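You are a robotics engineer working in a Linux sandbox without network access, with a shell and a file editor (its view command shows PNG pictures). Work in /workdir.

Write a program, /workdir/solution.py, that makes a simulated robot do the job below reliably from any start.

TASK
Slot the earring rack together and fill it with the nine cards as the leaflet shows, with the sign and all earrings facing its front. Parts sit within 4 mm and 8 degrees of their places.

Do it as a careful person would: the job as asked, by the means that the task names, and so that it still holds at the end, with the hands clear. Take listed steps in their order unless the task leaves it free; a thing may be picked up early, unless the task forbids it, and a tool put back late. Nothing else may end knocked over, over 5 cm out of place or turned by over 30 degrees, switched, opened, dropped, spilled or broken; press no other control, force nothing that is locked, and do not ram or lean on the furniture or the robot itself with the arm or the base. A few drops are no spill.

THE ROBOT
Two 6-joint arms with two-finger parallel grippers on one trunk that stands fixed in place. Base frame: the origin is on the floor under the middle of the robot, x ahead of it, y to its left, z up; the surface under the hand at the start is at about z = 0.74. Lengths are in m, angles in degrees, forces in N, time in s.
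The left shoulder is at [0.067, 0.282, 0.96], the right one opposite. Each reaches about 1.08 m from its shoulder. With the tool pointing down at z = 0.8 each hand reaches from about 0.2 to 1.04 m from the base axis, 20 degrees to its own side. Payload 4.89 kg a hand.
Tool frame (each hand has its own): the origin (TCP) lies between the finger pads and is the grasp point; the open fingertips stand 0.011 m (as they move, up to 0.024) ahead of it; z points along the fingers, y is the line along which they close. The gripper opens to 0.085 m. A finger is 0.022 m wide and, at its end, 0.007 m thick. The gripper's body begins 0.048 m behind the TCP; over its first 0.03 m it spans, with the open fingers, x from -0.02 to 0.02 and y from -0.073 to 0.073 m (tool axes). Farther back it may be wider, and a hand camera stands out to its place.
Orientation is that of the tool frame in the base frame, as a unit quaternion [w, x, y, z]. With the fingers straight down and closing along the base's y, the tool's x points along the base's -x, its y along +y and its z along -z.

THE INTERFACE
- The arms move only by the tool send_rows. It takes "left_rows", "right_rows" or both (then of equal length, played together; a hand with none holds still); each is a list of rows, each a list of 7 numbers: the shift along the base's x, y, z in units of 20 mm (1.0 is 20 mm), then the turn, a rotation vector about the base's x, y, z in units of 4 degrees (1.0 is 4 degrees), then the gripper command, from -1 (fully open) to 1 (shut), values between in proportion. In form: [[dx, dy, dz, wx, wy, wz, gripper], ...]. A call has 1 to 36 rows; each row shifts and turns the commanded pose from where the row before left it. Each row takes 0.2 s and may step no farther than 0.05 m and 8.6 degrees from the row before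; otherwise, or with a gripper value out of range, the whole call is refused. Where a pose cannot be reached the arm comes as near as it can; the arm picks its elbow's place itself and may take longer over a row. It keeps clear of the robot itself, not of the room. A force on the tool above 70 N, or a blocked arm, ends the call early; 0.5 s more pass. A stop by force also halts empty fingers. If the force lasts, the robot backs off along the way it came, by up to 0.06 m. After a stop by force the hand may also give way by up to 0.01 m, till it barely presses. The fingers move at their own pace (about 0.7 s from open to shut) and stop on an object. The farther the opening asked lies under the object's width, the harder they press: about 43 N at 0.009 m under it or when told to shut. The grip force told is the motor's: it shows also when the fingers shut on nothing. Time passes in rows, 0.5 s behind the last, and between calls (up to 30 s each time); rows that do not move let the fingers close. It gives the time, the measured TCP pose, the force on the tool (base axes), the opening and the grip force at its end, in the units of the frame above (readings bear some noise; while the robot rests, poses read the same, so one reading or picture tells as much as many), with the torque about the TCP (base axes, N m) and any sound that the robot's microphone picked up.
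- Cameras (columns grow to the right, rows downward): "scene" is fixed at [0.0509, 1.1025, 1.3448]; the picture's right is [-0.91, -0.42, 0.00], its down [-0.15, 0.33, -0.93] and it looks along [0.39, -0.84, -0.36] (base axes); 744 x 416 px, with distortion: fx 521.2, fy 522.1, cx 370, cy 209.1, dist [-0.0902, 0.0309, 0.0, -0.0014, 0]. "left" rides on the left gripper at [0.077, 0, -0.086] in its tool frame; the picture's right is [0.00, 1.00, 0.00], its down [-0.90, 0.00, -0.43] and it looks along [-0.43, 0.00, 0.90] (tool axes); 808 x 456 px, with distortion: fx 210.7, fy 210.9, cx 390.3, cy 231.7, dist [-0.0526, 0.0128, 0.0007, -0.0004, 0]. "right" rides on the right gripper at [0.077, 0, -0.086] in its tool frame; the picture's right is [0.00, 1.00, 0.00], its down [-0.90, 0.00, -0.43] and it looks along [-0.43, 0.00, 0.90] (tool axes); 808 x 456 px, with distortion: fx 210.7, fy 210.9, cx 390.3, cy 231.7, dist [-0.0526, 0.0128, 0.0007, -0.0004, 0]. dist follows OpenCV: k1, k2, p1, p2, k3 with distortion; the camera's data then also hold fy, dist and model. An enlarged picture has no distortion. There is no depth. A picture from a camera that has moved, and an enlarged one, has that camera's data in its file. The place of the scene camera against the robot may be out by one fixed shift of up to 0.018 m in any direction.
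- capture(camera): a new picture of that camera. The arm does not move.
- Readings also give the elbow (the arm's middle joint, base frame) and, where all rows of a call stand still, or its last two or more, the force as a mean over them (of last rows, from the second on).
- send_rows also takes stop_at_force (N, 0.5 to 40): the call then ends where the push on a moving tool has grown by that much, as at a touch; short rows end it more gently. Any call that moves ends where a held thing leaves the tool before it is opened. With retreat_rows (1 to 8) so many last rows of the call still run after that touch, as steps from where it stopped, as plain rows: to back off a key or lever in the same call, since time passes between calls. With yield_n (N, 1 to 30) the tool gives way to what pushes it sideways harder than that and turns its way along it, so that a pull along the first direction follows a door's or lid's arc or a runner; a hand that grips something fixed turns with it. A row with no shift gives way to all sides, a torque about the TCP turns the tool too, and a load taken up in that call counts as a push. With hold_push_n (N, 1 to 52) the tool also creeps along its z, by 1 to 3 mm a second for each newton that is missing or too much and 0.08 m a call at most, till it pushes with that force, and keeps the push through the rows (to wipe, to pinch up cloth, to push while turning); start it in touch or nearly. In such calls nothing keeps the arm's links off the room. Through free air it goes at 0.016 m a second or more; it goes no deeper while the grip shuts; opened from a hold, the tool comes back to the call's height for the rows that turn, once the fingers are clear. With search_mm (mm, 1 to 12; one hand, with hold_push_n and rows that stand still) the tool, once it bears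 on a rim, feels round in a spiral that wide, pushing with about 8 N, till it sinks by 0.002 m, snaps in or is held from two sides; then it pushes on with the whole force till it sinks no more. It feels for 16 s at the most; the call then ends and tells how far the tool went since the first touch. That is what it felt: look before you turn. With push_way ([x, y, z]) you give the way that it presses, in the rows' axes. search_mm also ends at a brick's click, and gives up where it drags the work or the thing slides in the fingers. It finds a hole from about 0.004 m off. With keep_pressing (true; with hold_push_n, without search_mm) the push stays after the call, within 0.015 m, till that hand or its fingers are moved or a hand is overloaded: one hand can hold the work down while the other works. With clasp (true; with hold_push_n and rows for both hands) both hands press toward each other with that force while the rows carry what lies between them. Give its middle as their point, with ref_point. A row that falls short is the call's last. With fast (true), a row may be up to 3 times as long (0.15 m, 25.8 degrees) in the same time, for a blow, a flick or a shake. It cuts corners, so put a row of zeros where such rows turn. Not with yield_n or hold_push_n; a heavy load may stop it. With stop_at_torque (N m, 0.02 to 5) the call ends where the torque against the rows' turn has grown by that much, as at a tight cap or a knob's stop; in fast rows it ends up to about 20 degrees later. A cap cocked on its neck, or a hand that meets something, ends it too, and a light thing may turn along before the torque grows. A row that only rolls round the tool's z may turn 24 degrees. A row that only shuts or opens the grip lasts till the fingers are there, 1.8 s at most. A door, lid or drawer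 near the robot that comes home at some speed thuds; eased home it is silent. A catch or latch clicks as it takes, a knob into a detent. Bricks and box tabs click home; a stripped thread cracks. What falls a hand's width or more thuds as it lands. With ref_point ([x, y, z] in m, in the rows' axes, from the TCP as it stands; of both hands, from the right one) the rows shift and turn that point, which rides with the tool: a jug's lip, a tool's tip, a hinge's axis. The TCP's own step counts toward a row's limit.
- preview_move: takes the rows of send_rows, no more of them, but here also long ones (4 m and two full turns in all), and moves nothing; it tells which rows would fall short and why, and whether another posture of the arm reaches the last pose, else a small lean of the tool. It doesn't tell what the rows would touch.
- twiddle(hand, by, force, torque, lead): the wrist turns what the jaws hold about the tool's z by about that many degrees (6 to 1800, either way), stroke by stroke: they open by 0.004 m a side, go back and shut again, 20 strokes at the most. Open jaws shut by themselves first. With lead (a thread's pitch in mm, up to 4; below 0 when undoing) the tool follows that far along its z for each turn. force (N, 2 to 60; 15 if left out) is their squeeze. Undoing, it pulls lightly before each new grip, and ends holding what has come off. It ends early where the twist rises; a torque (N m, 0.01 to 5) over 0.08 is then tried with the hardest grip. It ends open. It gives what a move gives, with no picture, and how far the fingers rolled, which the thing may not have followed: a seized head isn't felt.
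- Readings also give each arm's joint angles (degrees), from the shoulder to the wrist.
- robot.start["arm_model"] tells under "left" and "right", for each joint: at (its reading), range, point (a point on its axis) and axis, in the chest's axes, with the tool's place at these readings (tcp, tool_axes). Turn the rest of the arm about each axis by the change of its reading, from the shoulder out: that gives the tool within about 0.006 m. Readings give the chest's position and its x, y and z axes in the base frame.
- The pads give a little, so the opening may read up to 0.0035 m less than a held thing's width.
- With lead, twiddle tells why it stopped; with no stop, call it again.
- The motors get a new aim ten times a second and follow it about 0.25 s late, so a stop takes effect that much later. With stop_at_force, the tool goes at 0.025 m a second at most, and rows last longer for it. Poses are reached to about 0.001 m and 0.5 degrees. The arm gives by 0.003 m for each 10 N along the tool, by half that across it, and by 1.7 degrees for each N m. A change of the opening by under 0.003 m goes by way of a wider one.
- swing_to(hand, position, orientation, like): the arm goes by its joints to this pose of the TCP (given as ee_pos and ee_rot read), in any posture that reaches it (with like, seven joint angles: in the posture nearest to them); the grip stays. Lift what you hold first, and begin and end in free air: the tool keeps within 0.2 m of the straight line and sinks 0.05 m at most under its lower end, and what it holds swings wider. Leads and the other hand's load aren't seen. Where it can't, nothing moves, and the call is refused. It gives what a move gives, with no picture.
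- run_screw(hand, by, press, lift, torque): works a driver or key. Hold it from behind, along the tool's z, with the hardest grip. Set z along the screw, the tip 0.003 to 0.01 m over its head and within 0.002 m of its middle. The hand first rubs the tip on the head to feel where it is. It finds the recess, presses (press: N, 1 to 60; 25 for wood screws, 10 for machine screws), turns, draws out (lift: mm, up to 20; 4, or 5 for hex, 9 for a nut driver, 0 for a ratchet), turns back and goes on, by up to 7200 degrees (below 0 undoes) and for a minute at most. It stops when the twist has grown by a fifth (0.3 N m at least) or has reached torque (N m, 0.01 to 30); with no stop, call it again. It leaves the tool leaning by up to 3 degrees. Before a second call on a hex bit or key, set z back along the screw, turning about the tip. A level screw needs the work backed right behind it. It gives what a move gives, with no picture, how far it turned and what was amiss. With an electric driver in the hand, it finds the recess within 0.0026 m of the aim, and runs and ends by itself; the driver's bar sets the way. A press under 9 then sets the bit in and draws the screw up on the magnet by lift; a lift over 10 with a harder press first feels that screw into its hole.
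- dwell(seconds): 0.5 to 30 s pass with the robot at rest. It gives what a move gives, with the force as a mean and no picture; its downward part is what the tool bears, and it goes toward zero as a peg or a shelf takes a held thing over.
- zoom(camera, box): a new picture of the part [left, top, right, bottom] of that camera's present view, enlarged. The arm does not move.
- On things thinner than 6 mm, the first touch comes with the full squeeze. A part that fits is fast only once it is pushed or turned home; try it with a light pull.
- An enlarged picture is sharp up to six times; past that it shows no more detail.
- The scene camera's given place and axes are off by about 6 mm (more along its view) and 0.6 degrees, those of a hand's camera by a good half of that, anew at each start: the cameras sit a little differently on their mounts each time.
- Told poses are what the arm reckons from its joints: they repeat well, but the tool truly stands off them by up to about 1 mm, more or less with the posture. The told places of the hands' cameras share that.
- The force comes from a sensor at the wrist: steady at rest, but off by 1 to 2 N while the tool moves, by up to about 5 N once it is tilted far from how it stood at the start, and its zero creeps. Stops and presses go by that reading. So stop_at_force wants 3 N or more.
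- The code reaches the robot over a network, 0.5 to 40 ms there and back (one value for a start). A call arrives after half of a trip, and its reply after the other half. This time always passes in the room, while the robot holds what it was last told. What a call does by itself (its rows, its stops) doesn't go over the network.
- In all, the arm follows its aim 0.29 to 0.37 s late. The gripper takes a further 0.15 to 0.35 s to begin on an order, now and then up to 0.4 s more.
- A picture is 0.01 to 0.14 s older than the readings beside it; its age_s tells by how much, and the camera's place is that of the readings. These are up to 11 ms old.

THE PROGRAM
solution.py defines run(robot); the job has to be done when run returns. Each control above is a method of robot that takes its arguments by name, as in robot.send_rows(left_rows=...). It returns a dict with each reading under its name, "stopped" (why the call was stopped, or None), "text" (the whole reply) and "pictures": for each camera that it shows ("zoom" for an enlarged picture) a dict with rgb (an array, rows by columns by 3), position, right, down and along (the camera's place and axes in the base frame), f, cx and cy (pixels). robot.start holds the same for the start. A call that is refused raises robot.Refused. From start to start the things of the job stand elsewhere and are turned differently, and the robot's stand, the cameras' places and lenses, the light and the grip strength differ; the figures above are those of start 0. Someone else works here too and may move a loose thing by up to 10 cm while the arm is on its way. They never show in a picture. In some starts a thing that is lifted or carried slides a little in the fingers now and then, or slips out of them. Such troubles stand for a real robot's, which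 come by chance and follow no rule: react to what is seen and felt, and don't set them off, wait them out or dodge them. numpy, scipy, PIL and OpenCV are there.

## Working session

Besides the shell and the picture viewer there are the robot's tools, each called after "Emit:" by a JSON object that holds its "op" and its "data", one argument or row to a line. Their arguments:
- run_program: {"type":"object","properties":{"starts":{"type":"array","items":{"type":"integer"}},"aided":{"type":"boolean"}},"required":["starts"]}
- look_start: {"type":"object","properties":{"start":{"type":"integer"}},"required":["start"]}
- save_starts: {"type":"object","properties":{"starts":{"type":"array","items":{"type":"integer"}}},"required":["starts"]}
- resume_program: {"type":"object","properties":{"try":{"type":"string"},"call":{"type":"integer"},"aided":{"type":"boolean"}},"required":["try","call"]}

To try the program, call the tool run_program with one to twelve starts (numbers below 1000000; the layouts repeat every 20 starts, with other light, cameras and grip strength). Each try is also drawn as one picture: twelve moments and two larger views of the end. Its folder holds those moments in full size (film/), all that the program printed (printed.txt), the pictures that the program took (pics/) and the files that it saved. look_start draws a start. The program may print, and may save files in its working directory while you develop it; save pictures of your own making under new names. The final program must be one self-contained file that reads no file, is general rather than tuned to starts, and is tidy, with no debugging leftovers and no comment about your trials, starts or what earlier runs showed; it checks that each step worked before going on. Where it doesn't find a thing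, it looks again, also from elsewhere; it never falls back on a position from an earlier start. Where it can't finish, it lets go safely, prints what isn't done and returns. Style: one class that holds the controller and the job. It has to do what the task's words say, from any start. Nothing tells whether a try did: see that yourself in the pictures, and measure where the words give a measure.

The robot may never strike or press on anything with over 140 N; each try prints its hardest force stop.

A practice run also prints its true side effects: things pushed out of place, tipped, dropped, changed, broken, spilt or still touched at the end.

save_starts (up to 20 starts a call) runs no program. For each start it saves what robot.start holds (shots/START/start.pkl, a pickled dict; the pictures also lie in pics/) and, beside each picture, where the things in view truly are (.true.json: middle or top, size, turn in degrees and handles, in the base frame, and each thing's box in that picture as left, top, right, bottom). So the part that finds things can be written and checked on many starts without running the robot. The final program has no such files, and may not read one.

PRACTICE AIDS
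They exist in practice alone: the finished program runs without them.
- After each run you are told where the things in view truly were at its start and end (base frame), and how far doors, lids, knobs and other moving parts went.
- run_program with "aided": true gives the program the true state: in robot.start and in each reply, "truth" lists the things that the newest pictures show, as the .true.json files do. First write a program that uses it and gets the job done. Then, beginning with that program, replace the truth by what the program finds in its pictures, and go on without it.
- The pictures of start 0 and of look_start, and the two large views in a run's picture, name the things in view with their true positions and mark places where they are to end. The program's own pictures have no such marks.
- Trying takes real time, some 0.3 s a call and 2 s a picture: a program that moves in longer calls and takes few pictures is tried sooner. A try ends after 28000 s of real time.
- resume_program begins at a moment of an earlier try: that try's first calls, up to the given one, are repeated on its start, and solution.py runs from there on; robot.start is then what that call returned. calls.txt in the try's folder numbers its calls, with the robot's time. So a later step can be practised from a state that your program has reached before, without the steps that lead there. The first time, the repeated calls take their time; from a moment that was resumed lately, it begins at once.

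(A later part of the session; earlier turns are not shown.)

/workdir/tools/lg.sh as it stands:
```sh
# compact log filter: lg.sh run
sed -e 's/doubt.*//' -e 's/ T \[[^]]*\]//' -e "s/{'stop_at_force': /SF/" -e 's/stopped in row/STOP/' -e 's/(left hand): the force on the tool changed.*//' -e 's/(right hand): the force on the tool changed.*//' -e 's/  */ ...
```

Emit:
{"op": "run_program", "data": {
  "starts": [106,121,200,204,205,206,208,209,210,215,217,218],
  "aided": false
}}

```text
start 106: the program ran to its end; ended at 1145 s after 423 calls; force stops 0; side effects: none; picture: runs/028_start106/film.png
truly, at the start (base frame, m): rack base middle [0.575, 0.014, 0.749], turned 52.0 degrees; stepped side panel middle [0.791, 0.259, 0.846], turned -84.0 degrees; stepped side panel middle [0.797, 0.205, 0.846], turned -84.0 degrees; slotted rail middle [0.516, -0.295, 0.751], turned 107.0 degrees; black earring card middle [0.507, 0.303, 0.779], turned -110.0 degrees; black earring card middle [0.519, 0.222, 0.779], turned -110.0 degrees; black earring card middle [0.607, 0.343, 0.779], turned -110.0 degrees; slotted rail middle [0.627, -0.272, 0.751], turned -93.0 degrees; white earring card middle [0.531, 0.371, 0.779], turned -110.0 degrees; white earring card middle [0.544, 0.29, 0.779], turned -110.0 degrees; white earring card middle [0.557, 0.208, 0.779], turned -110.0 degrees; slotted rail middle [0.695, -0.274, 0.751], turned -94.0 degrees; brown earring card middle [0.482, 0.236, 0.779], turned -110.0 degrees; brown earring card middle [0.569, 0.357, 0.779], turned -110.0 degrees; brown earring card middle [0.582, 0.276, 0.779], turned -110.0 degrees; green sign middle [0.777, -0.145, 0.769], turned -91.0 degrees
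truly, at the end (base frame, m): rack base middle [0.575, 0.014, 0.749], turned 52.0 degrees; stepped side panel middle [0.627, 0.081, 0.846], turned 52.0 degrees; stepped side panel middle [0.523, -0.054, 0.846], turned 52.0 degrees; slotted rail middle [0.613, -0.016, 0.782], turned 53.0 degrees; black earring card middle [0.616, -0.019, 0.815], turned 53.0 degrees; black earring card middle [0.655, 0.033, 0.815], turned 53.0 degrees; black earring card middle [0.576, -0.068, 0.815], turned 52.0 degrees; slotted rail middle [0.581, 0.009, 0.812], turned -128.0 degrees; white earring card middle [0.544, -0.044, 0.845], turned 52.0 degrees; white earring card middle [0.623, 0.058, 0.845], turned 52.0 degrees; white earring card middle [0.584, 0.007, 0.845], turned 52.0 degrees; slotted rail middle [0.55, 0.033, 0.842], turned -128.0 degrees; brown earring card middle [0.552, 0.032, 0.875], turned 52.0 degrees; brown earring card middle [0.514, -0.019, 0.875], turned 52.0 degrees; brown earring card middle [0.591, 0.082, 0.875], turned 52.0 degrees; green sign middle [0.527, 0.051, 0.941], turned 52.0 degrees
The rack is put together and holds all nine cards.
t 1145.5 pics 135 real 1570

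start 121: the program ran to its end; ended at 762 s after 316 calls; force stops 0; side effects: none; picture: runs/028_start121/film.png
truly, at the start (base frame, m): rack base middle [0.606, -0.118, 0.749], turned 179.0 degrees; stepped side panel middle [0.951, 0.159, 0.846], turned -125.0 degrees; stepped side panel middle [0.919, 0.115, 0.846], turned -125.0 degrees; slotted rail middle [0.55, -0.426, 0.751], turned -77.0 degrees; black earring card middle [0.644, 0.143, 0.779], turned -108.0 degrees; black earring card middle [0.659, 0.062, 0.779], turned -108.0 degrees; black earring card middle [0.742, 0.187, 0.779], turned -108.0 degrees; slotted rail middle [0.649, -0.39, 0.751], turned -90.0 degrees; white earring card middle [0.666, 0.212, 0.779], turned -108.0 degrees; white earring card middle [0.682, 0.131, 0.779], turned -108.0 degrees; white earring card middle [0.697, 0.05, 0.779], turned -108.0 degrees; slotted rail middle [0.727, -0.44, 0.751], turned -90.0 degrees; brown earring card middle [0.621, 0.075, 0.779], turned -108.0 degrees; brown earring card middle [0.704, 0.199, 0.779], turned -108.0 degrees; brown earring card middle [0.72, 0.118, 0.779], turned -108.0 degrees; green sign middle [0.804, -0.346, 0.769], turned -90.0 degrees
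truly, at the end (base frame, m): rack base middle [0.606, -0.118, 0.749], turned 179.0 degrees; stepped side panel middle [0.521, -0.117, 0.846], turned 179.0 degrees; stepped side panel middle [0.691, -0.119, 0.846], turned 179.0 degrees; slotted rail middle [0.607, -0.07, 0.782], turned 179.0 degrees; black earring card middle [0.543, -0.066, 0.815], turned 179.0 degrees; black earring card middle [0.671, -0.067, 0.815], turned 179.0 degrees; black earring card middle [0.607, -0.066, 0.815], turned 179.0 degrees; slotted rail middle [0.606, -0.15, 0.842], turned 179.0 degrees; white earring card middle [0.671, -0.107, 0.845], turned 179.0 degrees; white earring card middle [0.543, -0.105, 0.845], turned 179.0 degrees; white earring card middle [0.606, -0.106, 0.845], turned 179.0 degrees; slotted rail middle [0.607, -0.11, 0.812], turned 179.0 degrees; brown earring card middle [0.607, -0.146, 0.875], turned 179.0 degrees; brown earring card middle [0.542, -0.145, 0.875], turned 179.0 degrees; brown earring card middle [0.671, -0.147, 0.875], turned 179.0 degrees; green sign middle [0.606, -0.177, 0.941], turned 179.0 degrees
The rack is put together and holds all nine cards.
t 762.1 pics 102 real 1041

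start 200: the program ran to its end; ended at 1892 s after 425 calls; force stops 0; side effects: none; picture: runs/028_start200/film.png
truly, at the start (base frame, m): rack base middle [0.669, -0.022, 0.749], turned -114.0 degrees; stepped side panel middle [0.8, 0.275, 0.846], turned -100.0 degrees; stepped side panel middle [0.791, 0.222, 0.846], turned -100.0 degrees; slotted rail middle [0.442, -0.158, 0.751], turned 54.0 degrees; black earring card middle [0.562, 0.263, 0.779], turned -93.0 degrees; black earring card middle [0.598, 0.189, 0.779], turned -93.0 degrees; black earring card middle [0.645, 0.331, 0.779], turned -93.0 degrees; slotted rail middle [0.608, -0.337, 0.751], turned -70.0 degrees; white earring card middle [0.566, 0.335, 0.779], turned -93.0 degrees; white earring card middle [0.602, 0.261, 0.779], turned -93.0 degrees; white earring card middle [0.638, 0.187, 0.779], turned -93.0 degrees; slotted rail middle [0.719, -0.344, 0.751], turned -92.0 degrees; brown earring card middle [0.558, 0.191, 0.779], turned -93.0 degrees; brown earring card middle [0.606, 0.333, 0.779], turned -93.0 degrees; brown earring card middle [0.642, 0.259, 0.779], turned -93.0 degrees; green sign middle [0.808, -0.373, 0.769], turned -87.0 degrees
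truly, at the end (base frame, m): rack base middle [0.667, -0.034, 0.749], turned -117.0 degrees; stepped side panel middle [0.712, 0.039, 0.851], turned -116.0 degrees; stepped side panel middle [0.453, -0.009, 0.744], turned -8.0 degrees; slotted rail middle [0.442, -0.158, 0.751], turned 54.0 degrees; black earring card middle [0.562, 0.263, 0.779], turned -93.0 degrees; black earring card middle [0.598, 0.189, 0.779], turned -93.0 degrees; black earring card middle [0.645, 0.331, 0.779], turned -93.0 degrees; slotted rail middle [0.608, -0.337, 0.751], turned -70.0 degrees; white earring card middle [0.566, 0.335, 0.779], turned -93.0 degrees; white earring card middle [0.602, 0.261, 0.779], turned -93.0 degrees; white earring card middle [0.638, 0.187, 0.779], turned -93.0 degrees; slotted rail middle [0.719, -0.344, 0.751], turned -92.0 degrees; brown earring card middle [0.558, 0.191, 0.779], turned -93.0 degrees; brown earring card middle [0.606, 0.333, 0.779], turned -93.0 degrees; brown earring card middle [0.642, 0.259, 0.779], turned -93.0 degrees; green sign middle [0.808, -0.373, 0.769], turned -87.0 degrees
GAVE UP panel capped call 426
Not finished: capped. Not in place: panel, rail, black card, white card, brown card, sign.
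The left hand is not clear: the left hand has no free way.
The right hand is not clear: the right hand has no free way.
t 1891.7 pics 146 real 3055

start 204: the program ran to its end; ended at 923 s after 355 calls; force stops 0; side effects: none; picture: runs/028_start204/film.png
truly, at the start (base frame, m): rack base middle [0.618, -0.118, 0.749], turned 12.0 degrees; stepped side panel middle [0.831, 0.117, 0.846], turned -97.0 degrees; stepped side panel middle [0.824, 0.063, 0.846], turned -97.0 degrees; slotted rail middle [0.47, -0.489, 0.751], turned -51.0 degrees; black earring card middle [0.463, 0.164, 0.779], turned -119.0 degrees; black earring card middle [0.463, 0.081, 0.779], turned -119.0 degrees; black earring card middle [0.568, 0.188, 0.779], turned -119.0 degrees; slotted rail middle [0.398, -0.229, 0.751], turned -120.0 degrees; white earring card middle [0.498, 0.227, 0.779], turned -119.0 degrees; white earring card middle [0.498, 0.144, 0.779], turned -119.0 degrees; white earring card middle [0.498, 0.062, 0.779], turned -119.0 degrees; slotted rail middle [0.585, -0.386, 0.751], turned -90.0 degrees; brown earring card middle [0.428, 0.101, 0.779], turned -119.0 degrees; brown earring card middle [0.533, 0.207, 0.779], turned -119.0 degrees; brown earring card middle [0.533, 0.125, 0.779], turned -119.0 degrees; green sign middle [0.7, -0.387, 0.769], turned -80.0 degrees
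truly, at the end (base frame, m): rack base middle [0.618, -0.118, 0.749], turned 12.0 degrees; stepped side panel middle [0.702, -0.1, 0.846], turned 12.0 degrees; stepped side panel middle [0.535, -0.136, 0.846], turned 12.0 degrees; slotted rail middle [0.629, -0.165, 0.782], turned 12.0 degrees; black earring card middle [0.692, -0.155, 0.815], turned 12.0 degrees; black earring card middle [0.567, -0.182, 0.815], turned 12.0 degrees; black earring card middle [0.629, -0.168, 0.815], turned 12.0 degrees; slotted rail middle [0.612, -0.087, 0.842], turned -168.0 degrees; white earring card middle [0.559, -0.143, 0.845], turned 12.0 degrees; white earring card middle [0.683, -0.115, 0.845], turned 12.0 degrees; white earring card middle [0.622, -0.129, 0.845], turned 12.0 degrees; slotted rail middle [0.62, -0.125, 0.812], turned -168.0 degrees; brown earring card middle [0.612, -0.09, 0.875], turned 12.0 degrees; brown earring card middle [0.55, -0.104, 0.875], turned 12.0 degrees; brown earring card middle [0.675, -0.077, 0.875], turned 12.0 degrees; green sign middle [0.606, -0.059, 0.941], turned 12.0 degrees
The rack is put together and holds all nine cards.
t 922.9 pics 115 real 1314

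start 205: the program ran to its end; ended at 775 s after 335 calls; force stops 0; side effects: none; picture: runs/028_start205/film.png
truly, at the start (base frame, m): rack base middle [0.483, 0.022, 0.749], turned -39.0 degrees; stepped side panel middle [0.847, 0.195, 0.846], turned -113.0 degrees; stepped side panel middle [0.826, 0.145, 0.846], turned -113.0 degrees; slotted rail middle [0.435, -0.278, 0.751], turned -73.0 degrees; black earring card middle [0.491, 0.287, 0.779], turned -71.0 degrees; black earring card middle [0.552, 0.232, 0.779], turned -71.0 degrees; black earring card middle [0.543, 0.382, 0.779], turned -71.0 degrees; slotted rail middle [0.551, -0.277, 0.751], turned -106.0 degrees; white earring card middle [0.468, 0.355, 0.779], turned -71.0 degrees; white earring card middle [0.529, 0.3, 0.779], turned -71.0 degrees; white earring card middle [0.59, 0.245, 0.779], turned -71.0 degrees; slotted rail middle [0.622, -0.272, 0.751], turned -90.0 degrees; brown earring card middle [0.515, 0.219, 0.779], turned -71.0 degrees; brown earring card middle [0.506, 0.369, 0.779], turned -71.0 degrees; brown earring card middle [0.567, 0.314, 0.779], turned -71.0 degrees; green sign middle [0.698, -0.214, 0.769], turned -81.0 degrees
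truly, at the end (base frame, m): rack base middle [0.483, 0.022, 0.749], turned -39.0 degrees; stepped side panel middle [0.417, 0.076, 0.846], turned -39.0 degrees; stepped side panel middle [0.549, -0.031, 0.846], turned -39.0 degrees; slotted rail middle [0.453, -0.014, 0.782], turned 141.0 degrees; black earring card middle [0.451, -0.018, 0.815], turned -39.0 degrees; black earring card middle [0.4, 0.023, 0.815], turned -39.0 degrees; black earring card middle [0.5, -0.058, 0.815], turned -39.0 degrees; slotted rail middle [0.478, 0.016, 0.812], turned -39.0 degrees; white earring card middle [0.526, -0.027, 0.845], turned -39.0 degrees; white earring card middle [0.426, 0.053, 0.845], turned -39.0 degrees; white earring card middle [0.476, 0.014, 0.845], turned -39.0 degrees; slotted rail middle [0.503, 0.047, 0.842], turned 141.0 degrees; brown earring card middle [0.502, 0.045, 0.875], turned -40.0 degrees; brown earring card middle [0.551, 0.005, 0.875], turned -39.0 degrees; brown earring card middle [0.451, 0.085, 0.875], turned -39.0 degrees; green sign middle [0.521, 0.069, 0.941], turned -39.0 degrees
The rack is put together and holds all nine cards.
t 774.8 pics 114 real 1136

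start 206: the program ran to its end; ended at 820 s after 329 calls; force stops 0; side effects: none; picture: runs/028_start206/film.png
truly, at the start (base frame, m): rack base middle [0.575, 0.014, 0.749], turned 52.0 degrees; stepped side panel middle [0.791, 0.259, 0.846], turned -84.0 degrees; stepped side panel middle [0.797, 0.205, 0.846], turned -84.0 degrees; slotted rail middle [0.516, -0.295, 0.751], turned 107.0 degrees; black earring card middle [0.507, 0.303, 0.779], turned -110.0 degrees; black earring card middle [0.519, 0.222, 0.779], turned -110.0 degrees; black earring card middle [0.607, 0.343, 0.779], turned -110.0 degrees; slotted rail middle [0.627, -0.272, 0.751], turned -93.0 degrees; white earring card middle [0.531, 0.371, 0.779], turned -110.0 degrees; white earring card middle [0.544, 0.29, 0.779], turned -110.0 degrees; white earring card middle [0.557, 0.208, 0.779], turned -110.0 degrees; slotted rail middle [0.695, -0.274, 0.751], turned -94.0 degrees; brown earring card middle [0.482, 0.236, 0.779], turned -110.0 degrees; brown earring card middle [0.569, 0.357, 0.779], turned -110.0 degrees; brown earring card middle [0.582, 0.276, 0.779], turned -110.0 degrees; green sign middle [0.777, -0.145, 0.769], turned -91.0 degrees
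truly, at the end (base frame, m): rack base middle [0.575, 0.014, 0.749], turned 52.0 degrees; stepped side panel middle [0.627, 0.081, 0.846], turned 52.0 degrees; stepped side panel middle [0.523, -0.054, 0.846], turned 52.0 degrees; slotted rail middle [0.613, -0.016, 0.782], turned 52.0 degrees; black earring card middle [0.615, -0.018, 0.815], turned 52.0 degrees; black earring card middle [0.655, 0.033, 0.815], turned 52.0 degrees; black earring card middle [0.576, -0.069, 0.815], turned 52.0 degrees; slotted rail middle [0.549, 0.033, 0.842], turned -127.0 degrees; white earring card middle [0.545, -0.044, 0.845], turned 52.0 degrees; white earring card middle [0.622, 0.057, 0.845], turned 53.0 degrees; white earring card middle [0.585, 0.006, 0.845], turned 53.0 degrees; slotted rail middle [0.581, 0.009, 0.812], turned -127.0 degrees; brown earring card middle [0.552, 0.031, 0.875], turned 53.0 degrees; brown earring card middle [0.513, -0.019, 0.875], turned 52.0 degrees; brown earring card middle [0.591, 0.082, 0.875], turned 52.0 degrees; green sign middle [0.527, 0.05, 0.941], turned 53.0 degrees
The rack is put together and holds all nine cards.
t 820.1 pics 100 real 1125

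start 208: the program ran to its end; ended at 935 s after 370 calls; force stops 0; side effects: none; picture: runs/028_start208/film.png
truly, at the start (base frame, m): rack base middle [0.662, -0.071, 0.749], turned 102.0 degrees; stepped side panel middle [0.908, 0.114, 0.846], turned -56.0 degrees; stepped side panel middle [0.937, 0.069, 0.846], turned -56.0 degrees; slotted rail middle [0.615, -0.352, 0.751], turned -70.0 degrees; black earring card middle [0.592, 0.233, 0.779], turned -114.0 degrees; black earring card middle [0.6, 0.151, 0.779], turned -114.0 degrees; black earring card middle [0.695, 0.266, 0.779], turned -114.0 degrees; slotted rail middle [0.47, -0.258, 0.751], turned 67.0 degrees; white earring card middle [0.621, 0.299, 0.779], turned -114.0 degrees; white earring card middle [0.629, 0.217, 0.779], turned -114.0 degrees; white earring card middle [0.636, 0.135, 0.779], turned -114.0 degrees; slotted rail middle [0.718, -0.367, 0.751], turned -84.0 degrees; brown earring card middle [0.563, 0.167, 0.779], turned -114.0 degrees; brown earring card middle [0.658, 0.282, 0.779], turned -114.0 degrees; brown earring card middle [0.665, 0.2, 0.779], turned -114.0 degrees; green sign middle [0.798, -0.404, 0.769], turned -84.0 degrees
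truly, at the end (base frame, m): rack base middle [0.662, -0.071, 0.749], turned 102.0 degrees; stepped side panel middle [0.644, 0.012, 0.846], turned 102.0 degrees; stepped side panel middle [0.68, -0.154, 0.846], turned 102.0 degrees; slotted rail middle [0.631, -0.078, 0.842], turned -78.0 degrees; black earring card middle [0.713, -0.059, 0.815], turned 102.0 degrees; black earring card middle [0.698, 0.003, 0.815], turned 102.0 degrees; black earring card middle [0.727, -0.122, 0.815], turned 102.0 degrees; slotted rail middle [0.709, -0.061, 0.782], turned 102.0 degrees; white earring card middle [0.687, -0.131, 0.845], turned 102.0 degrees; white earring card middle [0.673, -0.068, 0.845], turned 102.0 degrees; white earring card middle [0.66, -0.006, 0.845], turned 102.0 degrees; slotted rail middle [0.67, -0.07, 0.812], turned -78.0 degrees; brown earring card middle [0.62, -0.015, 0.875], turned 103.0 degrees; brown earring card middle [0.647, -0.14, 0.875], turned 102.0 degrees; brown earring card middle [0.634, -0.077, 0.875], turned 102.0 degrees; green sign middle [0.603, -0.084, 0.941], turned 102.0 degrees
The rack is put together and holds all nine cards.
t 934.5 pics 108 real 1263

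start 209: the program ran to its end; ended at 809 s after 322 calls; force stops 0; side effects: none; picture: runs/028_start209/film.png
truly, at the start (base frame, m): rack base middle [0.484, -0.057, 0.749], turned 98.0 degrees; stepped side panel middle [0.872, 0.286, 0.846], turned -83.0 degrees; stepped side panel middle [0.878, 0.232, 0.846], turned -83.0 degrees; slotted rail middle [0.467, -0.312, 0.751], turned -109.0 degrees; black earring card middle [0.661, 0.288, 0.779], turned -82.0 degrees; black earring card middle [0.71, 0.222, 0.779], turned -82.0 degrees; black earring card middle [0.731, 0.37, 0.779], turned -82.0 degrees; slotted rail middle [0.662, -0.227, 0.751], turned -82.0 degrees; white earring card middle [0.651, 0.36, 0.779], turned -82.0 degrees; white earring card middle [0.701, 0.294, 0.779], turned -82.0 degrees; white earring card middle [0.75, 0.228, 0.779], turned -82.0 degrees; slotted rail middle [0.719, -0.221, 0.751], turned -92.0 degrees; brown earring card middle [0.671, 0.217, 0.779], turned -82.0 degrees; brown earring card middle [0.691, 0.365, 0.779], turned -82.0 degrees; brown earring card middle [0.74, 0.299, 0.779], turned -82.0 degrees; green sign middle [0.819, -0.238, 0.769], turned -91.0 degrees
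truly, at the end (base frame, m): rack base middle [0.484, -0.057, 0.749], turned 98.0 degrees; stepped side panel middle [0.472, 0.027, 0.846], turned 98.0 degrees; stepped side panel middle [0.496, -0.142, 0.846], turned 98.0 degrees; slotted rail middle [0.531, -0.05, 0.782], turned -82.0 degrees; black earring card middle [0.535, -0.05, 0.815], turned 98.0 degrees; black earring card middle [0.526, 0.014, 0.815], turned 98.0 degrees; black earring card middle [0.544, -0.113, 0.815], turned 98.0 degrees; slotted rail middle [0.452, -0.062, 0.842], turned -82.0 degrees; white earring card middle [0.504, -0.118, 0.845], turned 99.0 degrees; white earring card middle [0.495, -0.055, 0.845], turned 98.0 degrees; white earring card middle [0.487, 0.008, 0.845], turned 98.0 degrees; slotted rail middle [0.492, -0.056, 0.812], turned -82.0 degrees; brown earring card middle [0.447, 0.001, 0.875], turned 98.0 degrees; brown earring card middle [0.465, -0.126, 0.875], turned 98.0 degrees; brown earring card middle [0.456, -0.062, 0.875], turned 98.0 degrees; green sign middle [0.425, -0.066, 0.941], turned 98.0 degrees
The rack is put together and holds all nine cards.
t 808.9 pics 100 real 1083

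start 210: the program ran to its end; ended at 815 s after 331 calls; force stops 0; side effects: none; picture: runs/028_start210/film.png
truly, at the start (base frame, m): rack base middle [0.412, -0.017, 0.749], turned -79.0 degrees; stepped side panel middle [0.718, 0.344, 0.846], turned -122.0 degrees; stepped side panel middle [0.69, 0.298, 0.846], turned -122.0 degrees; slotted rail middle [0.453, -0.342, 0.751], turned -78.0 degrees; black earring card middle [0.462, 0.331, 0.779], turned -104.0 degrees; black earring card middle [0.484, 0.252, 0.779], turned -104.0 degrees; black earring card middle [0.557, 0.382, 0.779], turned -104.0 degrees; slotted rail middle [0.59, -0.31, 0.751], turned -84.0 degrees; white earring card middle [0.479, 0.401, 0.779], turned -104.0 degrees; white earring card middle [0.501, 0.322, 0.779], turned -104.0 degrees; white earring card middle [0.523, 0.243, 0.779], turned -104.0 degrees; slotted rail middle [0.723, 0.047, 0.751], turned 76.0 degrees; brown earring card middle [0.445, 0.261, 0.779], turned -104.0 degrees; brown earring card middle [0.518, 0.392, 0.779], turned -104.0 degrees; brown earring card middle [0.54, 0.312, 0.779], turned -104.0 degrees; green sign middle [0.681, -0.285, 0.769], turned -77.0 degrees
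truly, at the end (base frame, m): rack base middle [0.412, -0.017, 0.749], turned -79.0 degrees; stepped side panel middle [0.396, 0.067, 0.846], turned -79.0 degrees; stepped side panel middle [0.428, -0.1, 0.846], turned -79.0 degrees; slotted rail middle [0.365, -0.026, 0.782], turned 101.0 degrees; black earring card middle [0.361, -0.027, 0.815], turned -79.0 degrees; black earring card middle [0.349, 0.036, 0.815], turned -79.0 degrees; black earring card middle [0.374, -0.09, 0.815], turned -79.0 degrees; slotted rail middle [0.404, -0.018, 0.812], turned 101.0 degrees; white earring card middle [0.412, -0.082, 0.845], turned -79.0 degrees; white earring card middle [0.389, 0.044, 0.845], turned -79.0 degrees; white earring card middle [0.4, -0.019, 0.845], turned -79.0 degrees; slotted rail middle [0.443, -0.011, 0.842], turned 101.0 degrees; brown earring card middle [0.439, -0.012, 0.875], turned -79.0 degrees; brown earring card middle [0.452, -0.074, 0.875], turned -79.0 degrees; brown earring card middle [0.427, 0.05, 0.875], turned -79.0 degrees; green sign middle [0.471, -0.005, 0.941], turned -79.0 degrees
The rack is put together and holds all nine cards.
t 814.7 pics 108 real 1124

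start 215: the program ran to its end; ended at 771 s after 315 calls; force stops 0; side effects: none; picture: runs/028_start215/film.png
truly, at the start (base frame, m): rack base middle [0.661, -0.029, 0.749], turned -167.0 degrees; stepped side panel middle [0.917, 0.171, 0.846], turned -124.0 degrees; stepped side panel middle [0.887, 0.126, 0.846], turned -124.0 degrees; slotted rail middle [0.551, -0.31, 0.751], turned -121.0 degrees; black earring card middle [0.537, 0.223, 0.779], turned -79.0 degrees; black earring card middle [0.59, 0.16, 0.779], turned -79.0 degrees; black earring card middle [0.602, 0.309, 0.779], turned -79.0 degrees; slotted rail middle [0.669, -0.364, 0.751], turned -90.0 degrees; white earring card middle [0.524, 0.294, 0.779], turned -79.0 degrees; white earring card middle [0.576, 0.231, 0.779], turned -79.0 degrees; white earring card middle [0.629, 0.167, 0.779], turned -79.0 degrees; slotted rail middle [0.717, -0.274, 0.751], turned -89.0 degrees; brown earring card middle [0.551, 0.153, 0.779], turned -79.0 degrees; brown earring card middle [0.563, 0.301, 0.779], turned -79.0 degrees; brown earring card middle [0.616, 0.238, 0.779], turned -79.0 degrees; green sign middle [0.793, -0.297, 0.769], turned -91.0 degrees
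truly, at the end (base frame, m): rack base middle [0.661, -0.029, 0.749], turned -167.0 degrees; stepped side panel middle [0.744, -0.01, 0.846], turned -167.0 degrees; stepped side panel middle [0.578, -0.049, 0.846], turned -167.0 degrees; slotted rail middle [0.668, -0.06, 0.842], turned -167.0 degrees; black earring card middle [0.712, 0.035, 0.815], turned -167.0 degrees; black earring card middle [0.587, 0.007, 0.815], turned -167.0 degrees; black earring card middle [0.65, 0.021, 0.815], turned -167.0 degrees; slotted rail middle [0.659, -0.022, 0.812], turned -167.0 degrees; white earring card middle [0.596, -0.033, 0.845], turned -167.0 degrees; white earring card middle [0.721, -0.003, 0.845], turned -167.0 degrees; white earring card middle [0.658, -0.018, 0.845], turned -167.0 degrees; slotted rail middle [0.65, 0.017, 0.782], turned -167.0 degrees; brown earring card middle [0.667, -0.057, 0.875], turned -167.0 degrees; brown earring card middle [0.605, -0.072, 0.875], turned -167.0 degrees; brown earring card middle [0.73, -0.043, 0.875], turned -167.0 degrees; green sign middle [0.675, -0.088, 0.941], turned -167.0 degrees
The rack is put together and holds all nine cards.
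t 771.4 pics 102 real 1062

start 217: the program ran to its end; ended at 817 s after 336 calls; force stops 0; side effects: none; picture: runs/028_start217/film.png
truly, at the start (base frame, m): rack base middle [0.639, -0.022, 0.749], turned 176.0 degrees; stepped side panel middle [0.815, 0.18, 0.846], turned -89.0 degrees; stepped side panel middle [0.816, 0.126, 0.846], turned -89.0 degrees; slotted rail middle [0.519, -0.296, 0.751], turned -88.0 degrees; black earring card middle [0.563, 0.238, 0.779], turned -79.0 degrees; black earring card middle [0.615, 0.175, 0.779], turned -79.0 degrees; black earring card middle [0.628, 0.324, 0.779], turned -79.0 degrees; slotted rail middle [0.585, -0.297, 0.751], turned 85.0 degrees; white earring card middle [0.55, 0.309, 0.779], turned -79.0 degrees; white earring card middle [0.602, 0.246, 0.779], turned -79.0 degrees; white earring card middle [0.655, 0.182, 0.779], turned -79.0 degrees; slotted rail middle [0.666, -0.309, 0.751], turned -105.0 degrees; brown earring card middle [0.576, 0.168, 0.779], turned -79.0 degrees; brown earring card middle [0.589, 0.316, 0.779], turned -79.0 degrees; brown earring card middle [0.641, 0.253, 0.779], turned -79.0 degrees; green sign middle [0.758, -0.309, 0.769], turned -89.0 degrees
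truly, at the end (base frame, m): rack base middle [0.64, -0.022, 0.749], turned 176.0 degrees; stepped side panel middle [0.555, -0.017, 0.846], turned 176.0 degrees; stepped side panel middle [0.725, -0.028, 0.846], turned 176.0 degrees; slotted rail middle [0.64, -0.015, 0.812], turned 176.0 degrees; black earring card middle [0.644, 0.029, 0.815], turned 176.0 degrees; black earring card middle [0.707, 0.025, 0.815], turned 176.0 degrees; black earring card middle [0.579, 0.033, 0.815], turned 176.0 degrees; slotted rail middle [0.643, 0.025, 0.782], turned -4.0 degrees; white earring card middle [0.705, -0.015, 0.845], turned 176.0 degrees; white earring card middle [0.577, -0.007, 0.845], turned 176.0 degrees; white earring card middle [0.641, -0.011, 0.845], turned 176.0 degrees; slotted rail middle [0.638, -0.055, 0.842], turned 176.0 degrees; brown earring card middle [0.639, -0.051, 0.875], turned 176.0 degrees; brown earring card middle [0.702, -0.055, 0.875], turned 176.0 degrees; brown earring card middle [0.574, -0.047, 0.875], turned 176.0 degrees; green sign middle [0.636, -0.082, 0.941], turned 176.0 degrees
The rack is put together and holds all nine cards.
t 817.4 pics 114 real 1188

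start 218: the program ran to its end; ended at 1821 s after 586 calls; force stops 0; side effects: none; picture: runs/028_start218/film.png
truly, at the start (base frame, m): rack base middle [0.587, 0.012, 0.749], turned 38.0 degrees; stepped side panel middle [0.696, 0.369, 0.846], turned -58.0 degrees; stepped side panel middle [0.725, 0.323, 0.846], turned -58.0 degrees; slotted rail middle [0.479, -0.378, 0.751], turned 44.0 degrees; black earring card middle [0.418, 0.289, 0.779], turned -70.0 degrees; black earring card middle [0.48, 0.235, 0.779], turned -70.0 degrees; black earring card middle [0.469, 0.384, 0.779], turned -70.0 degrees; slotted rail middle [0.403, -0.207, 0.751], turned -166.0 degrees; white earring card middle [0.394, 0.357, 0.779], turned -70.0 degrees; white earring card middle [0.456, 0.303, 0.779], turned -70.0 degrees; white earring card middle [0.518, 0.249, 0.779], turned -70.0 degrees; slotted rail middle [0.6, -0.29, 0.751], turned -88.0 degrees; brown earring card middle [0.443, 0.222, 0.779], turned -70.0 degrees; brown earring card middle [0.431, 0.371, 0.779], turned -70.0 degrees; brown earring card middle [0.493, 0.317, 0.779], turned -70.0 degrees; green sign middle [0.708, -0.311, 0.769], turned -90.0 degrees
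truly, at the end (base frame, m): rack base middle [0.587, 0.012, 0.749], turned 38.0 degrees; stepped side panel middle [0.654, 0.064, 0.846], turned 38.0 degrees; stepped side panel middle [0.52, -0.04, 0.846], turned 38.0 degrees; slotted rail middle [0.592, 0.006, 0.812], turned 38.0 degrees; black earring card middle [0.568, -0.067, 0.815], turned 38.0 degrees; black earring card middle [0.669, 0.011, 0.815], turned 38.0 degrees; black earring card middle [0.618, -0.028, 0.815], turned 38.0 degrees; slotted rail middle [0.617, -0.026, 0.782], turned -142.0 degrees; white earring card middle [0.645, 0.043, 0.845], turned 38.0 degrees; white earring card middle [0.594, 0.003, 0.845], turned 38.0 degrees; white earring card middle [0.544, -0.035, 0.845], turned 38.0 degrees; slotted rail middle [0.568, 0.038, 0.842], turned -142.0 degrees; brown earring card middle [0.569, 0.035, 0.875], turned 38.0 degrees; brown earring card middle [0.62, 0.075, 0.875], turned 38.0 degrees; brown earring card middle [0.52, -0.005, 0.875], turned 38.0 degrees; green sign middle [0.55, 0.06, 0.941], turned 38.0 degrees
The rack is put together and holds all nine cards.
t 1820.5 pics 196 real 2617
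```

```bash
cd /workdir; sh tools/lg.sh 028_start200 | grep -v " fit " | cut -c1-210 | head -120
```

```text
[1 t2] play l 1 err [0. 0.1 0.54 -0. -0. 0. ] F [0.1 0.1 -0.1] w85.3/85.3 
[2 t2] play r 1 err [0. 0.2 -0.38 0. 0. 0. ] F [0. -0.3 -0.3] w85.3/85.3 
[31 t88] CAL left [3.04 -1.6 3.67 0.04 0.03 0.07] [669.19 -22.23 746.14 -0. -0. -113.54]
[45 t125] CAL right [-2.27 -1.57 11.1 -0.11 -0.35 -0.07] [668.42 -21.08 746.44 -0. -0. -113.39]
[49 t141] PICK panel [800.41 274.86 746.48] left tip [0. -6. 33.] z [0. 0.26 -0.97] w 9 world z [0.25 -0.05 -0.97]
[52 t151] play l 12 SF7} err [0.09 0.86 0.33 -0.18 -0.1 -0.13] F [0.1 0.7 0. ] w29.6/85.3 
[53 t152] play l 1 err [0.09 0.86 0.33 -0.19 -0.21 -0.13] F [0.1 0.5 -0.1] w8.8/85.3 
[54 t155] play l 6 SF14} err [0.14 0.96 0.43 -0.18 -0.1 -0.13] F [-0.4 0.8 -1.3] w8.8/85.3 
[55 t163] play l 35 err [0.16 1.12 0.16 0.03 0.19 0.13] F [-0.4 0.6 -0.8] w8.8/85.3 
[56 t169] play r 26 err [0.33 0.53 0.08 0.16 -0.01 0.2 ] F [0.8 -0.5 -0.6] w8.8/85.3 
[58 t172] play l 6 SF5} err [-0.06 0.57 0.9 0.04 0.42 0.1 ] F [-0.3 0.5 -1.4] w8.8/85.3 
[60 t172] LOAD panel 0.93 [0.25 -0.2 -0.18 -0.12 0.16 0.17]
[61 t173] play l 4 SF6} err [0.74 0.75 0.13 0.18 0.26 0.12] F [-0.2 0.8 -1.2] w8.8/85.3 
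[61 t173] error [0.24 -0.73 15.71 0.05 -0.14 -0.04]
[62 t177] play l 14 SF6} err [-0.78 0.67 -3.91 0.2 0.37 0.11] F [0. 0.7 0.6] w8.8/85.3 STOP 14 
[62 t177] pressed [0.34 -0.48 0.38 -0.06 -0.16 -0.04]
[62 t177] SEATED panel [-85. 0. 0.]
[63 t178] play l 1 err [0.09 -0.04 -0.02 -0.47 -0.39 -0.27] F [-0.4 0.5 0. ] w19.2/85.3 
[65 t180] VERIFY panel 0.92 [-0.29 -0.29 -0.28 -0.04 -0.03 0.15]
[65 t180] PICK panel [791.05 222.12 746.43] left tip [0. -6. 33.] z [0. 0.26 -0.97] w 9 world z [0.26 -0.05 -0.97]
[68 t190] play l 12 SF7} err [0.08 0.17 -0.02 -0.22 -0.45 -0.04] F [-0.3 0.4 -0.4] w30.0/85.3 
[69 t192] play l 1 err [0.08 0.17 -0.02 -0.33 -0.44 -0.02] F [-0.7 0.2 -0.7] w8.8/85.3 
[70 t194] play l 6 SF14} err [0.35 0.16 0.63 -0.33 -0.31 -0.03] F [0. 0.5 -1.4] w8.8/85.3 
[73 t202] play l 1 err [-0.58 1.41 -0.88 0. -0. -0. ] F [-0.5 0.5 -0.9] w30.0/85.3 
[73 t202] play l 39 err [-49.51 78.05 -173.8 -0.79 -0.04 -2.86] F [-0.5 0.5 -0.9] w30.0/85.3 
[73 t202] SETBACK the panel slipped out of the fingers
[86 t244] HUNT panel [(0.22, 0.92, array([705., 44., 846.])), (0.09, 0.91, array([705., 43., 846.])), (0.1, 0.33, array([701., 35., 850.]))] 1.0980349420241906
[86 t244] TURNS [-0.17 -0.11 -0.26 0.5 ] [0.13 0.24 0.14 0.92]
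[86 t244] LOCATE panel [704.78 43.51 846.21] y [0.9 -0.44 -0. ] z [0. -0. 1.] True False
[86 t244] NUDGE left [661.69 104.19 849.06] [44.55 -44.55 0. ] z [0.18 0.18 -0.97] y [0.71 -0.71 -0. ]
[89 t290] play l 11 SF4} err [0.93 -0.23 -0.95 -0.05 0.19 -0.13] F [0.7 0.6 0.5] w0.0/85.3 
[90 t294] play l 12 SF5} err [1.1 -0.65 -0.79 -0.05 0.19 -0.13] F [-0.1 0.3 0.1] w0.0/85.3 
[104 t334] HUNT panel [(0.19, 0.91, array([704., 43., 846.])), (0.07, 0.44, array([705., 44., 856.])), (0.08, 0.38, array([674., -53., 756.]))] 1.0663385547947821
[104 t334] TURNS [-0.12 -0.09 -0.27 0.51] [0.21 0.25 0.13 0.91]
[104 t334] LOCATE panel [704.46 43.37 846.42] y [0.89 -0.45 0. ] z [-0. 0. 1.] True False
[104 t334] NUDGE left [644.77 97.89 846.42] [97.58 -97.58 0. ] z [-0. -0. -1.] y [0.71 -0.71 0. ]
[107 t379] play l 11 SF4} err [1.4 0.07 -1.09 0. 0. -0.06] F [-0.1 0.3 0. ] w0.0/85.3 
[108 t386] play l 26 SF5} err [0.41 0.1 -1.09 0. 0. -0.06] F [-0.7 0.2 -0.1] w0.0/85.3 
[110 t390] play l 2 SF10} err [0.84 0.41 -0.99 0. 0. -0.06] F [-0.2 0.5 0.1] w0.0/85.3 
[123 t429] HUNT panel [(0.35, 0.06, array([635., -101., 846.])), (0.35, 0.05, array([789., 221., 850.])), (0.04, 0.16, array([750., -40., 843.]))] 0.0
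[134 t479] HUNT panel [(0.15, 0.93, array([711., 40., 852.])), (0.12, 0.93, array([711., 40., 852.])), (0.07, 0.41, array([708., 30., 849.]))] 1.0346770264977483
[134 t479] TURNS [-0.11 -0.06 -0.22 0.53] [0.24 0.3 0.16 0.93]
[134 t479] LOCATE panel [710.97 39.78 851.57] y [0.89 -0.44 -0.08] z [0.07 -0.03 1. ] True False
[134 t479] NUDGE left [622.52 76.18 851.57] [119.51 -69. 0. ] z [-0. -0. -1.] y [0.87 -0.5 0. ]
[136 t519] play l 11 SF4} err [0.47 1.52 -1.71 -0.11 0.2 -0.2 ] F [-0.2 0.6 0.8] w0.0/85.3 
[137 t526] play l 26 SF5} err [-0.1 1.73 -1.71 -0.11 0.2 -0.2 ] F [-0.7 0.6 0.3] w0.0/85.3 
[139 t530] play l 2 SF10} err [0.24 1.53 -1.71 -0.11 0.2 -0.2 ] F [-0.3 0.3 0. ] w0.0/85.3 
[152 t566] HUNT panel [(0.35, 0.09, array([635., -100., 846.])), (0.35, 0.07, array([791., 224., 847.])), (0.02, 0.15, array([789., 21., 857.]))] 0.0
[163 t614] HUNT panel [(0.19, 0.94, array([704., 43., 846.])), (0.11, 0.94, array([704., 43., 846.])), (0.11, 0.66, array([703., 40., 846.]))] 1.086635197525486
[163 t614] TURNS [-0.11 -0.07 -0.24 0.54] [0.24 0.29 0.14 0.94]
[163 t614] LOCATE panel [704.41 43.27 846.36] y [0.9 -0.44 0. ] z [-0. -0. 1.] True False
[163 t614] NUDGE left [644.59 91.32 846.36] [97.58 -97.58 0. ] z [0. 0. -1.] y [-0.71 0.71 0. ]
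[165 t651] play l 11 SF4} err [-0.49 -2.08 -0.82 0.09 -0.21 -0.27] F [-0.3 0.4 0.6] w0.0/85.3 
[166 t658] play l 26 SF5} err [-0.91 -1.82 -0.82 -0.19 0.17 0.2 ] F [-0.8 1. 0.6] w0.0/85.3 
[168 t670] play l 16 SF10} err [-0.77 -2.25 -1.22 -0.15 0.06 0.2 ] F [-0.6 0.3 0.1] w0.0/85.3 
[180 t704] HUNT panel [(0.06, 0.43, array([812., -10., 913.])), (0.35, 0.07, array([793., 221., 850.])), (0.35, 0.06, array([635., -100., 847.]))] 0.0
[191 t751] HUNT panel [(0.18, 0.92, array([704., 43., 846.])), (0.15, 0.92, array([704., 43., 846.])), (0.13, 0.92, array([704., 43., 846.]))] 1.0630646760647113
[191 t751] TURNS [-0.11 -0.06 -0.21 0.53] [0.23 0.31 0.17 0.92]
[191 t751] LOCATE panel [704.18 43.35 846.36] y [0.9 -0.44 0. ] z [0. 0. 1.] True False
[191 t751] NUDGE left [624.85 70.25 846.36] [119.51 -69. 0. ] z [0. 0. -1.] y [-0.87 0.5 0. ]
[193 t788] play l 11 SF4} err [-0.63 -2.29 -1.31 -0.11 0.2 0.2 ] F [-0.5 0.6 0.6] w0.0/85.3 
[194 t795] play l 26 SF5} err [0.13 -2.37 -0.81 -0.11 0.2 0.2 ] F [-0.5 0.6 0.3] w0.0/85.3 
[196 t800] play l 4 SF10} err [-0.09 -2.36 -1.21 -0.11 0.2 0.2 ] F [-0.5 0.2 0.3] w0.0/85.3 
[208 t835] HUNT panel [(0.35, 0.11, array([635., -100., 845.])), (0.03, 0.39, array([828., 25., 932.])), (0.35, 0.05, array([789., 223., 848.]))] 0.0
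[219 t882] HUNT panel [(0.14, 0.92, array([711., 40., 851.])), (0.11, 0.92, array([711., 40., 851.])), (0.09, 0.92, array([711., 40., 851.]))] 1.02058840414873
[219 t882] TURNS [-0.11 -0.09 -0.25 0.52] [0.24 0.27 0.14 0.92]
[219 t882] LOCATE panel [710.92 40.08 851.22] y [0.89 -0.44 -0.07] z [0.07 -0.03 1. ] True False
[219 t882] NUDGE left [645.5 108.73 856.16] [97.58 -97.58 0. ] z [-0.04 0.39 -0.92] y [0.73 -0.62 -0.3 ]
[222 t928] play l 11 SF4} err [1.08 2.52 -1.76 -0.4 0.28 0.04] F [1. 0.4 1.7] w0.0/85.3 
[223 t935] play l 26 SF5} err [0.09 2.23 -1.83 -0.4 0.28 0.04] F [0.6 0.9 1.3] w0.0/85.3 
[225 t939] play l 3 SF10} err [0.55 2.34 -2.5 -0.5 0.24 0.03] F [0.7 0.7 0.8] w0.0/85.3 
[238 t978] HUNT panel [(0.35, 0.07, array([634., -101., 845.])), (0.35, 0.05, array([790., 221., 849.])), (0.04, 0.18, array([750., 10., 809.]))] 0.0
[249 t1026] HUNT panel [(0.22, 0.86, array([711., 40., 851.])), (0.1, 0.88, array([711., 40., 852.])), (0.12, 0.86, array([711., 40., 851.]))] 1.041987615720683
[249 t1026] TURNS [-0.13 -0.11 -0.25 0.47] [0.2 0.23 0.13 0.87]
[249 t1026] LOCATE panel [711.14 39.99 851.32] y [0.89 -0.44 -0.08] z [0.07 -0.03 1. ] True False
[249 t1026] NUDGE left [646.56 98.56 863.32] [97.58 -97.58 0. ] z [0. 0. -1.] y [-0.71 0.71 0. ]
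[251 t1063] play l 11 SF4} err [-0.26 -3.15 -1.27 -0. 0. -0.06] F [0. 0.8 0.6] w0.0/85.3 
[252 t1070] play l 26 SF5} err [-0.05 -3.11 -0.77 0. 0. 0.05] F [-0.4 0.9 0. ] w0.0/85.3 
[254 t1073] play l 1 SF10} err [-0.61 -2.86 -0.87 -0. 0. -0.06] F [-0.2 0.5 -0.1] w0.0/85.3 
[266 t1107] HUNT panel [(0.35, 0.07, array([634., -101., 845.])), (0.35, 0.06, array([788., 221., 850.])), (0.05, 0.18, array([737., -23., 805.]))] 0.0
[277 t1154] HUNT panel [(0.19, 0.9, array([711., 40., 851.])), (0.19, 0.9, array([711., 40., 851.])), (0.12, 0.9, array([711., 40., 851.]))] 1.0461842443482676
[277 t1154] TURNS [-0.12 -0.1 -0.25 0.5 ] [0.22 0.24 0.13 0.9 ]
[277 t1154] LOCATE panel [711.08 39.89 851.14] y [0.89 -0.44 -0.08] z [0.07 -0.03 1. ] True False
[277 t1154] NUDGE left [616.96 70.69 851.14] [119.51 -69. 0. ] z [-0. -0. -1.] y [0.87 -0.5 0. ]
[279 t1194] play l 11 SF4} err [0.52 2.94 -1.14 -0.02 0.26 -0.1 ] F [-0.3 0.4 0.3] w0.0/85.3 
[280 t1201] play l 26 SF5} err [-0.59 3.22 -1.04 -0.11 0.2 -0. ] F [-0.4 0.6 0. ] w0.0/85.3 
[294 t1241] HUNT panel [(0.35, 0.1, array([635., -100., 845.])), (0.35, 0.06, array([790., 222., 847.])), (0.02, 0.3, array([833., 9., 942.]))] 0.0
[305 t1288] HUNT panel [(0.21, 0.92, array([711., 40., 851.])), (0.12, 0.92, array([711., 40., 851.])), (0.09, 0.92, array([711., 40., 851.]))] 1.092961952155524
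[305 t1288] TURNS [-0.1 -0.08 -0.24 0.53] [0.26 0.27 0.15 0.92]
[305 t1288] LOCATE panel [711.04 40.01 851.44] y [0.89 -0.44 -0.08] z [0.07 -0.03 1. ] True False
[305 t1288] NUDGE left [631.62 68.3 853.6 ] [119.51 -69. 0. ] z [0.27 -0.15 -0.95] y [-0.82 0.48 -0.31]
[307 t1325] play l 11 SF4} err [0.85 -3.43 -0.62 -0.32 -0.17 -0.25] F [-1.1 0.7 -0.7] w0.0/85.3 
[308 t1332] play l 26 SF5} err [1.03 -3.45 -0.4 -0.24 0.18 -0.04] F [-1.3 0.8 -1.2] w0.0/85.3 
[310 t1343] play l 13 SF10} err [1.09 -3.46 -0.4 -0.24 0.18 -0.04] F [-0.5 0.7 -1.2] w0.0/85.3 
[323 t1382] HUNT panel [(0.35, 0.09, array([635., -100., 846.])), (0.35, 0.06, array([790., 222., 848.])), (0.02, 0.3, array([829., 25., 943.]))] 0.0
[334 t1428] HUNT panel [(0.2, 0.92, array([711., 40., 851.])), (0.11, 0.92, array([711., 40., 851.])), (0.09, 0.64, array([710., 37., 851.]))] 1.073857537567008
[334 t1428] TURNS [-0.1 -0.08 -0.23 0.52] [0.25 0.28 0.16 0.92]
[334 t1428] LOCATE panel [710.93 40.09 851.3 ] y [0.89 -0.44 -0.08] z [0.07 -0.03 1. ] True False
[334 t1428] NUDGE left [651.55 90.38 851.3 ] [97.58 -97.58 0. ] z [0. 0. -1.] y [-0.71 0.71 0. ]
[336 t1465] play l 11 SF4} err [-0.35 -3.92 -1.7 -0.3 0.12 0.16] F [-0.4 0.6 0.3] w0.0/85.3 
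[337 t1473] play l 26 SF5} err [-0.07 -3.94 -1.3 -0.3 0.12 0.16] F [-0.9 0.9 -0.1] w0.0/85.3 
[339 t1479] play l 16 SF10} err [-2.18 -9.41 142.61 -0.16 -0.81 0.16] F [-0.5 1.1 -2.8] w0.0/85.3 STOP 8 
[339 t1479] SETBACK the left hand was held up
[340 t1481] play l 10 SF10} err [1.34 -5.93 128.09 -0.08 -0.4 -0.11] F [0.1 2. -2.5] w0.0/85.3 STOP 3 
[340 t1481] SETBACK the left hand was held up
[341 t1488] play l 10 SF10} err [0.35 0. 0.89 0.35 1.26 0.1 ] F [0.2 0.2 -0.8] w0.0/85.3 
[343 t1497] play r 12 err [-3.5 2.39 -7.85 -1.41 -0.29 -0.16] F [0.7 0. 0.8] w0.0/85.3 
[343 t1497] SETBACK the right hand was held up
[354 t1523] HUNT panel [(0.05, 0.51, array([824., -17., 933.])), (0.35, 0.07, array([635., -101., 846.])), (0.35, 0.05, array([789., 221., 849.]))] 0.0
[365 t1570] HUNT panel [(0.16, 0.86, array([711., 40., 851.])), (0.1, 0.86, array([711., 40., 851.])), (0.12, 0.49, array([709., 35., 852.]))] 0.984045717704193
[365 t1570] TURNS [-0.12 -0.11 -0.25 0.46] [0.23 0.24 0.13 0.86]
[365 t1570] LOCATE panel [711.06 40.02 851.29] y [0.89 -0.44 -0.08] z [0.07 -0.03 1. ] True False
[365 t1570] NUDGE left [627.39 73.03 851.29] [119.51 -69. 0. ] z [0. 0. -1.] y [-0.87 0.5 0. ]
[367 t1607] play l 10 SF4} err [-0.44 -0.21 -0.17 0.14 1.14 0.19] F [-0.2 0.2 0.5] w0.0/85.3 
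[368 t1614] play l 26 SF5} err [-0.02 -0.32 0.42 0.04 1.08 0.2 ] F [-0.7 1.1 -0.3] w0.0/85.3 
[370 t1618] play l 2 SF10} err [-0.24 -0.08 0.12 0.14 1.14 0.19] F [-0.4 0.6 -0.7] w0.0/85.3 
[382 t1652] HUNT panel [(0.35, 0.09, array([635., -100., 846.])), (0.35, 0.07, array([790., 224., 846.])), (0.02, 0.28, array([811., 43., 932.]))] 0.0
[393 t1699] HUNT panel [(0.23, 0.92, array([705., 43., 846.])), (0.11, 0.92, array([705., 43., 846.])), (0.13, 0.67, array([706., 46., 846.]))] 1.1102189058998981
[393 t1699] TURNS [-0.11 -0.08 -0.22 0.52] [0.23 0.27 0.17 0.92]
[393 t1699] LOCATE panel [704.54 43.17 846.22] y [0.9 -0.45 0. ] z [-0. 0. 1.] True False
```

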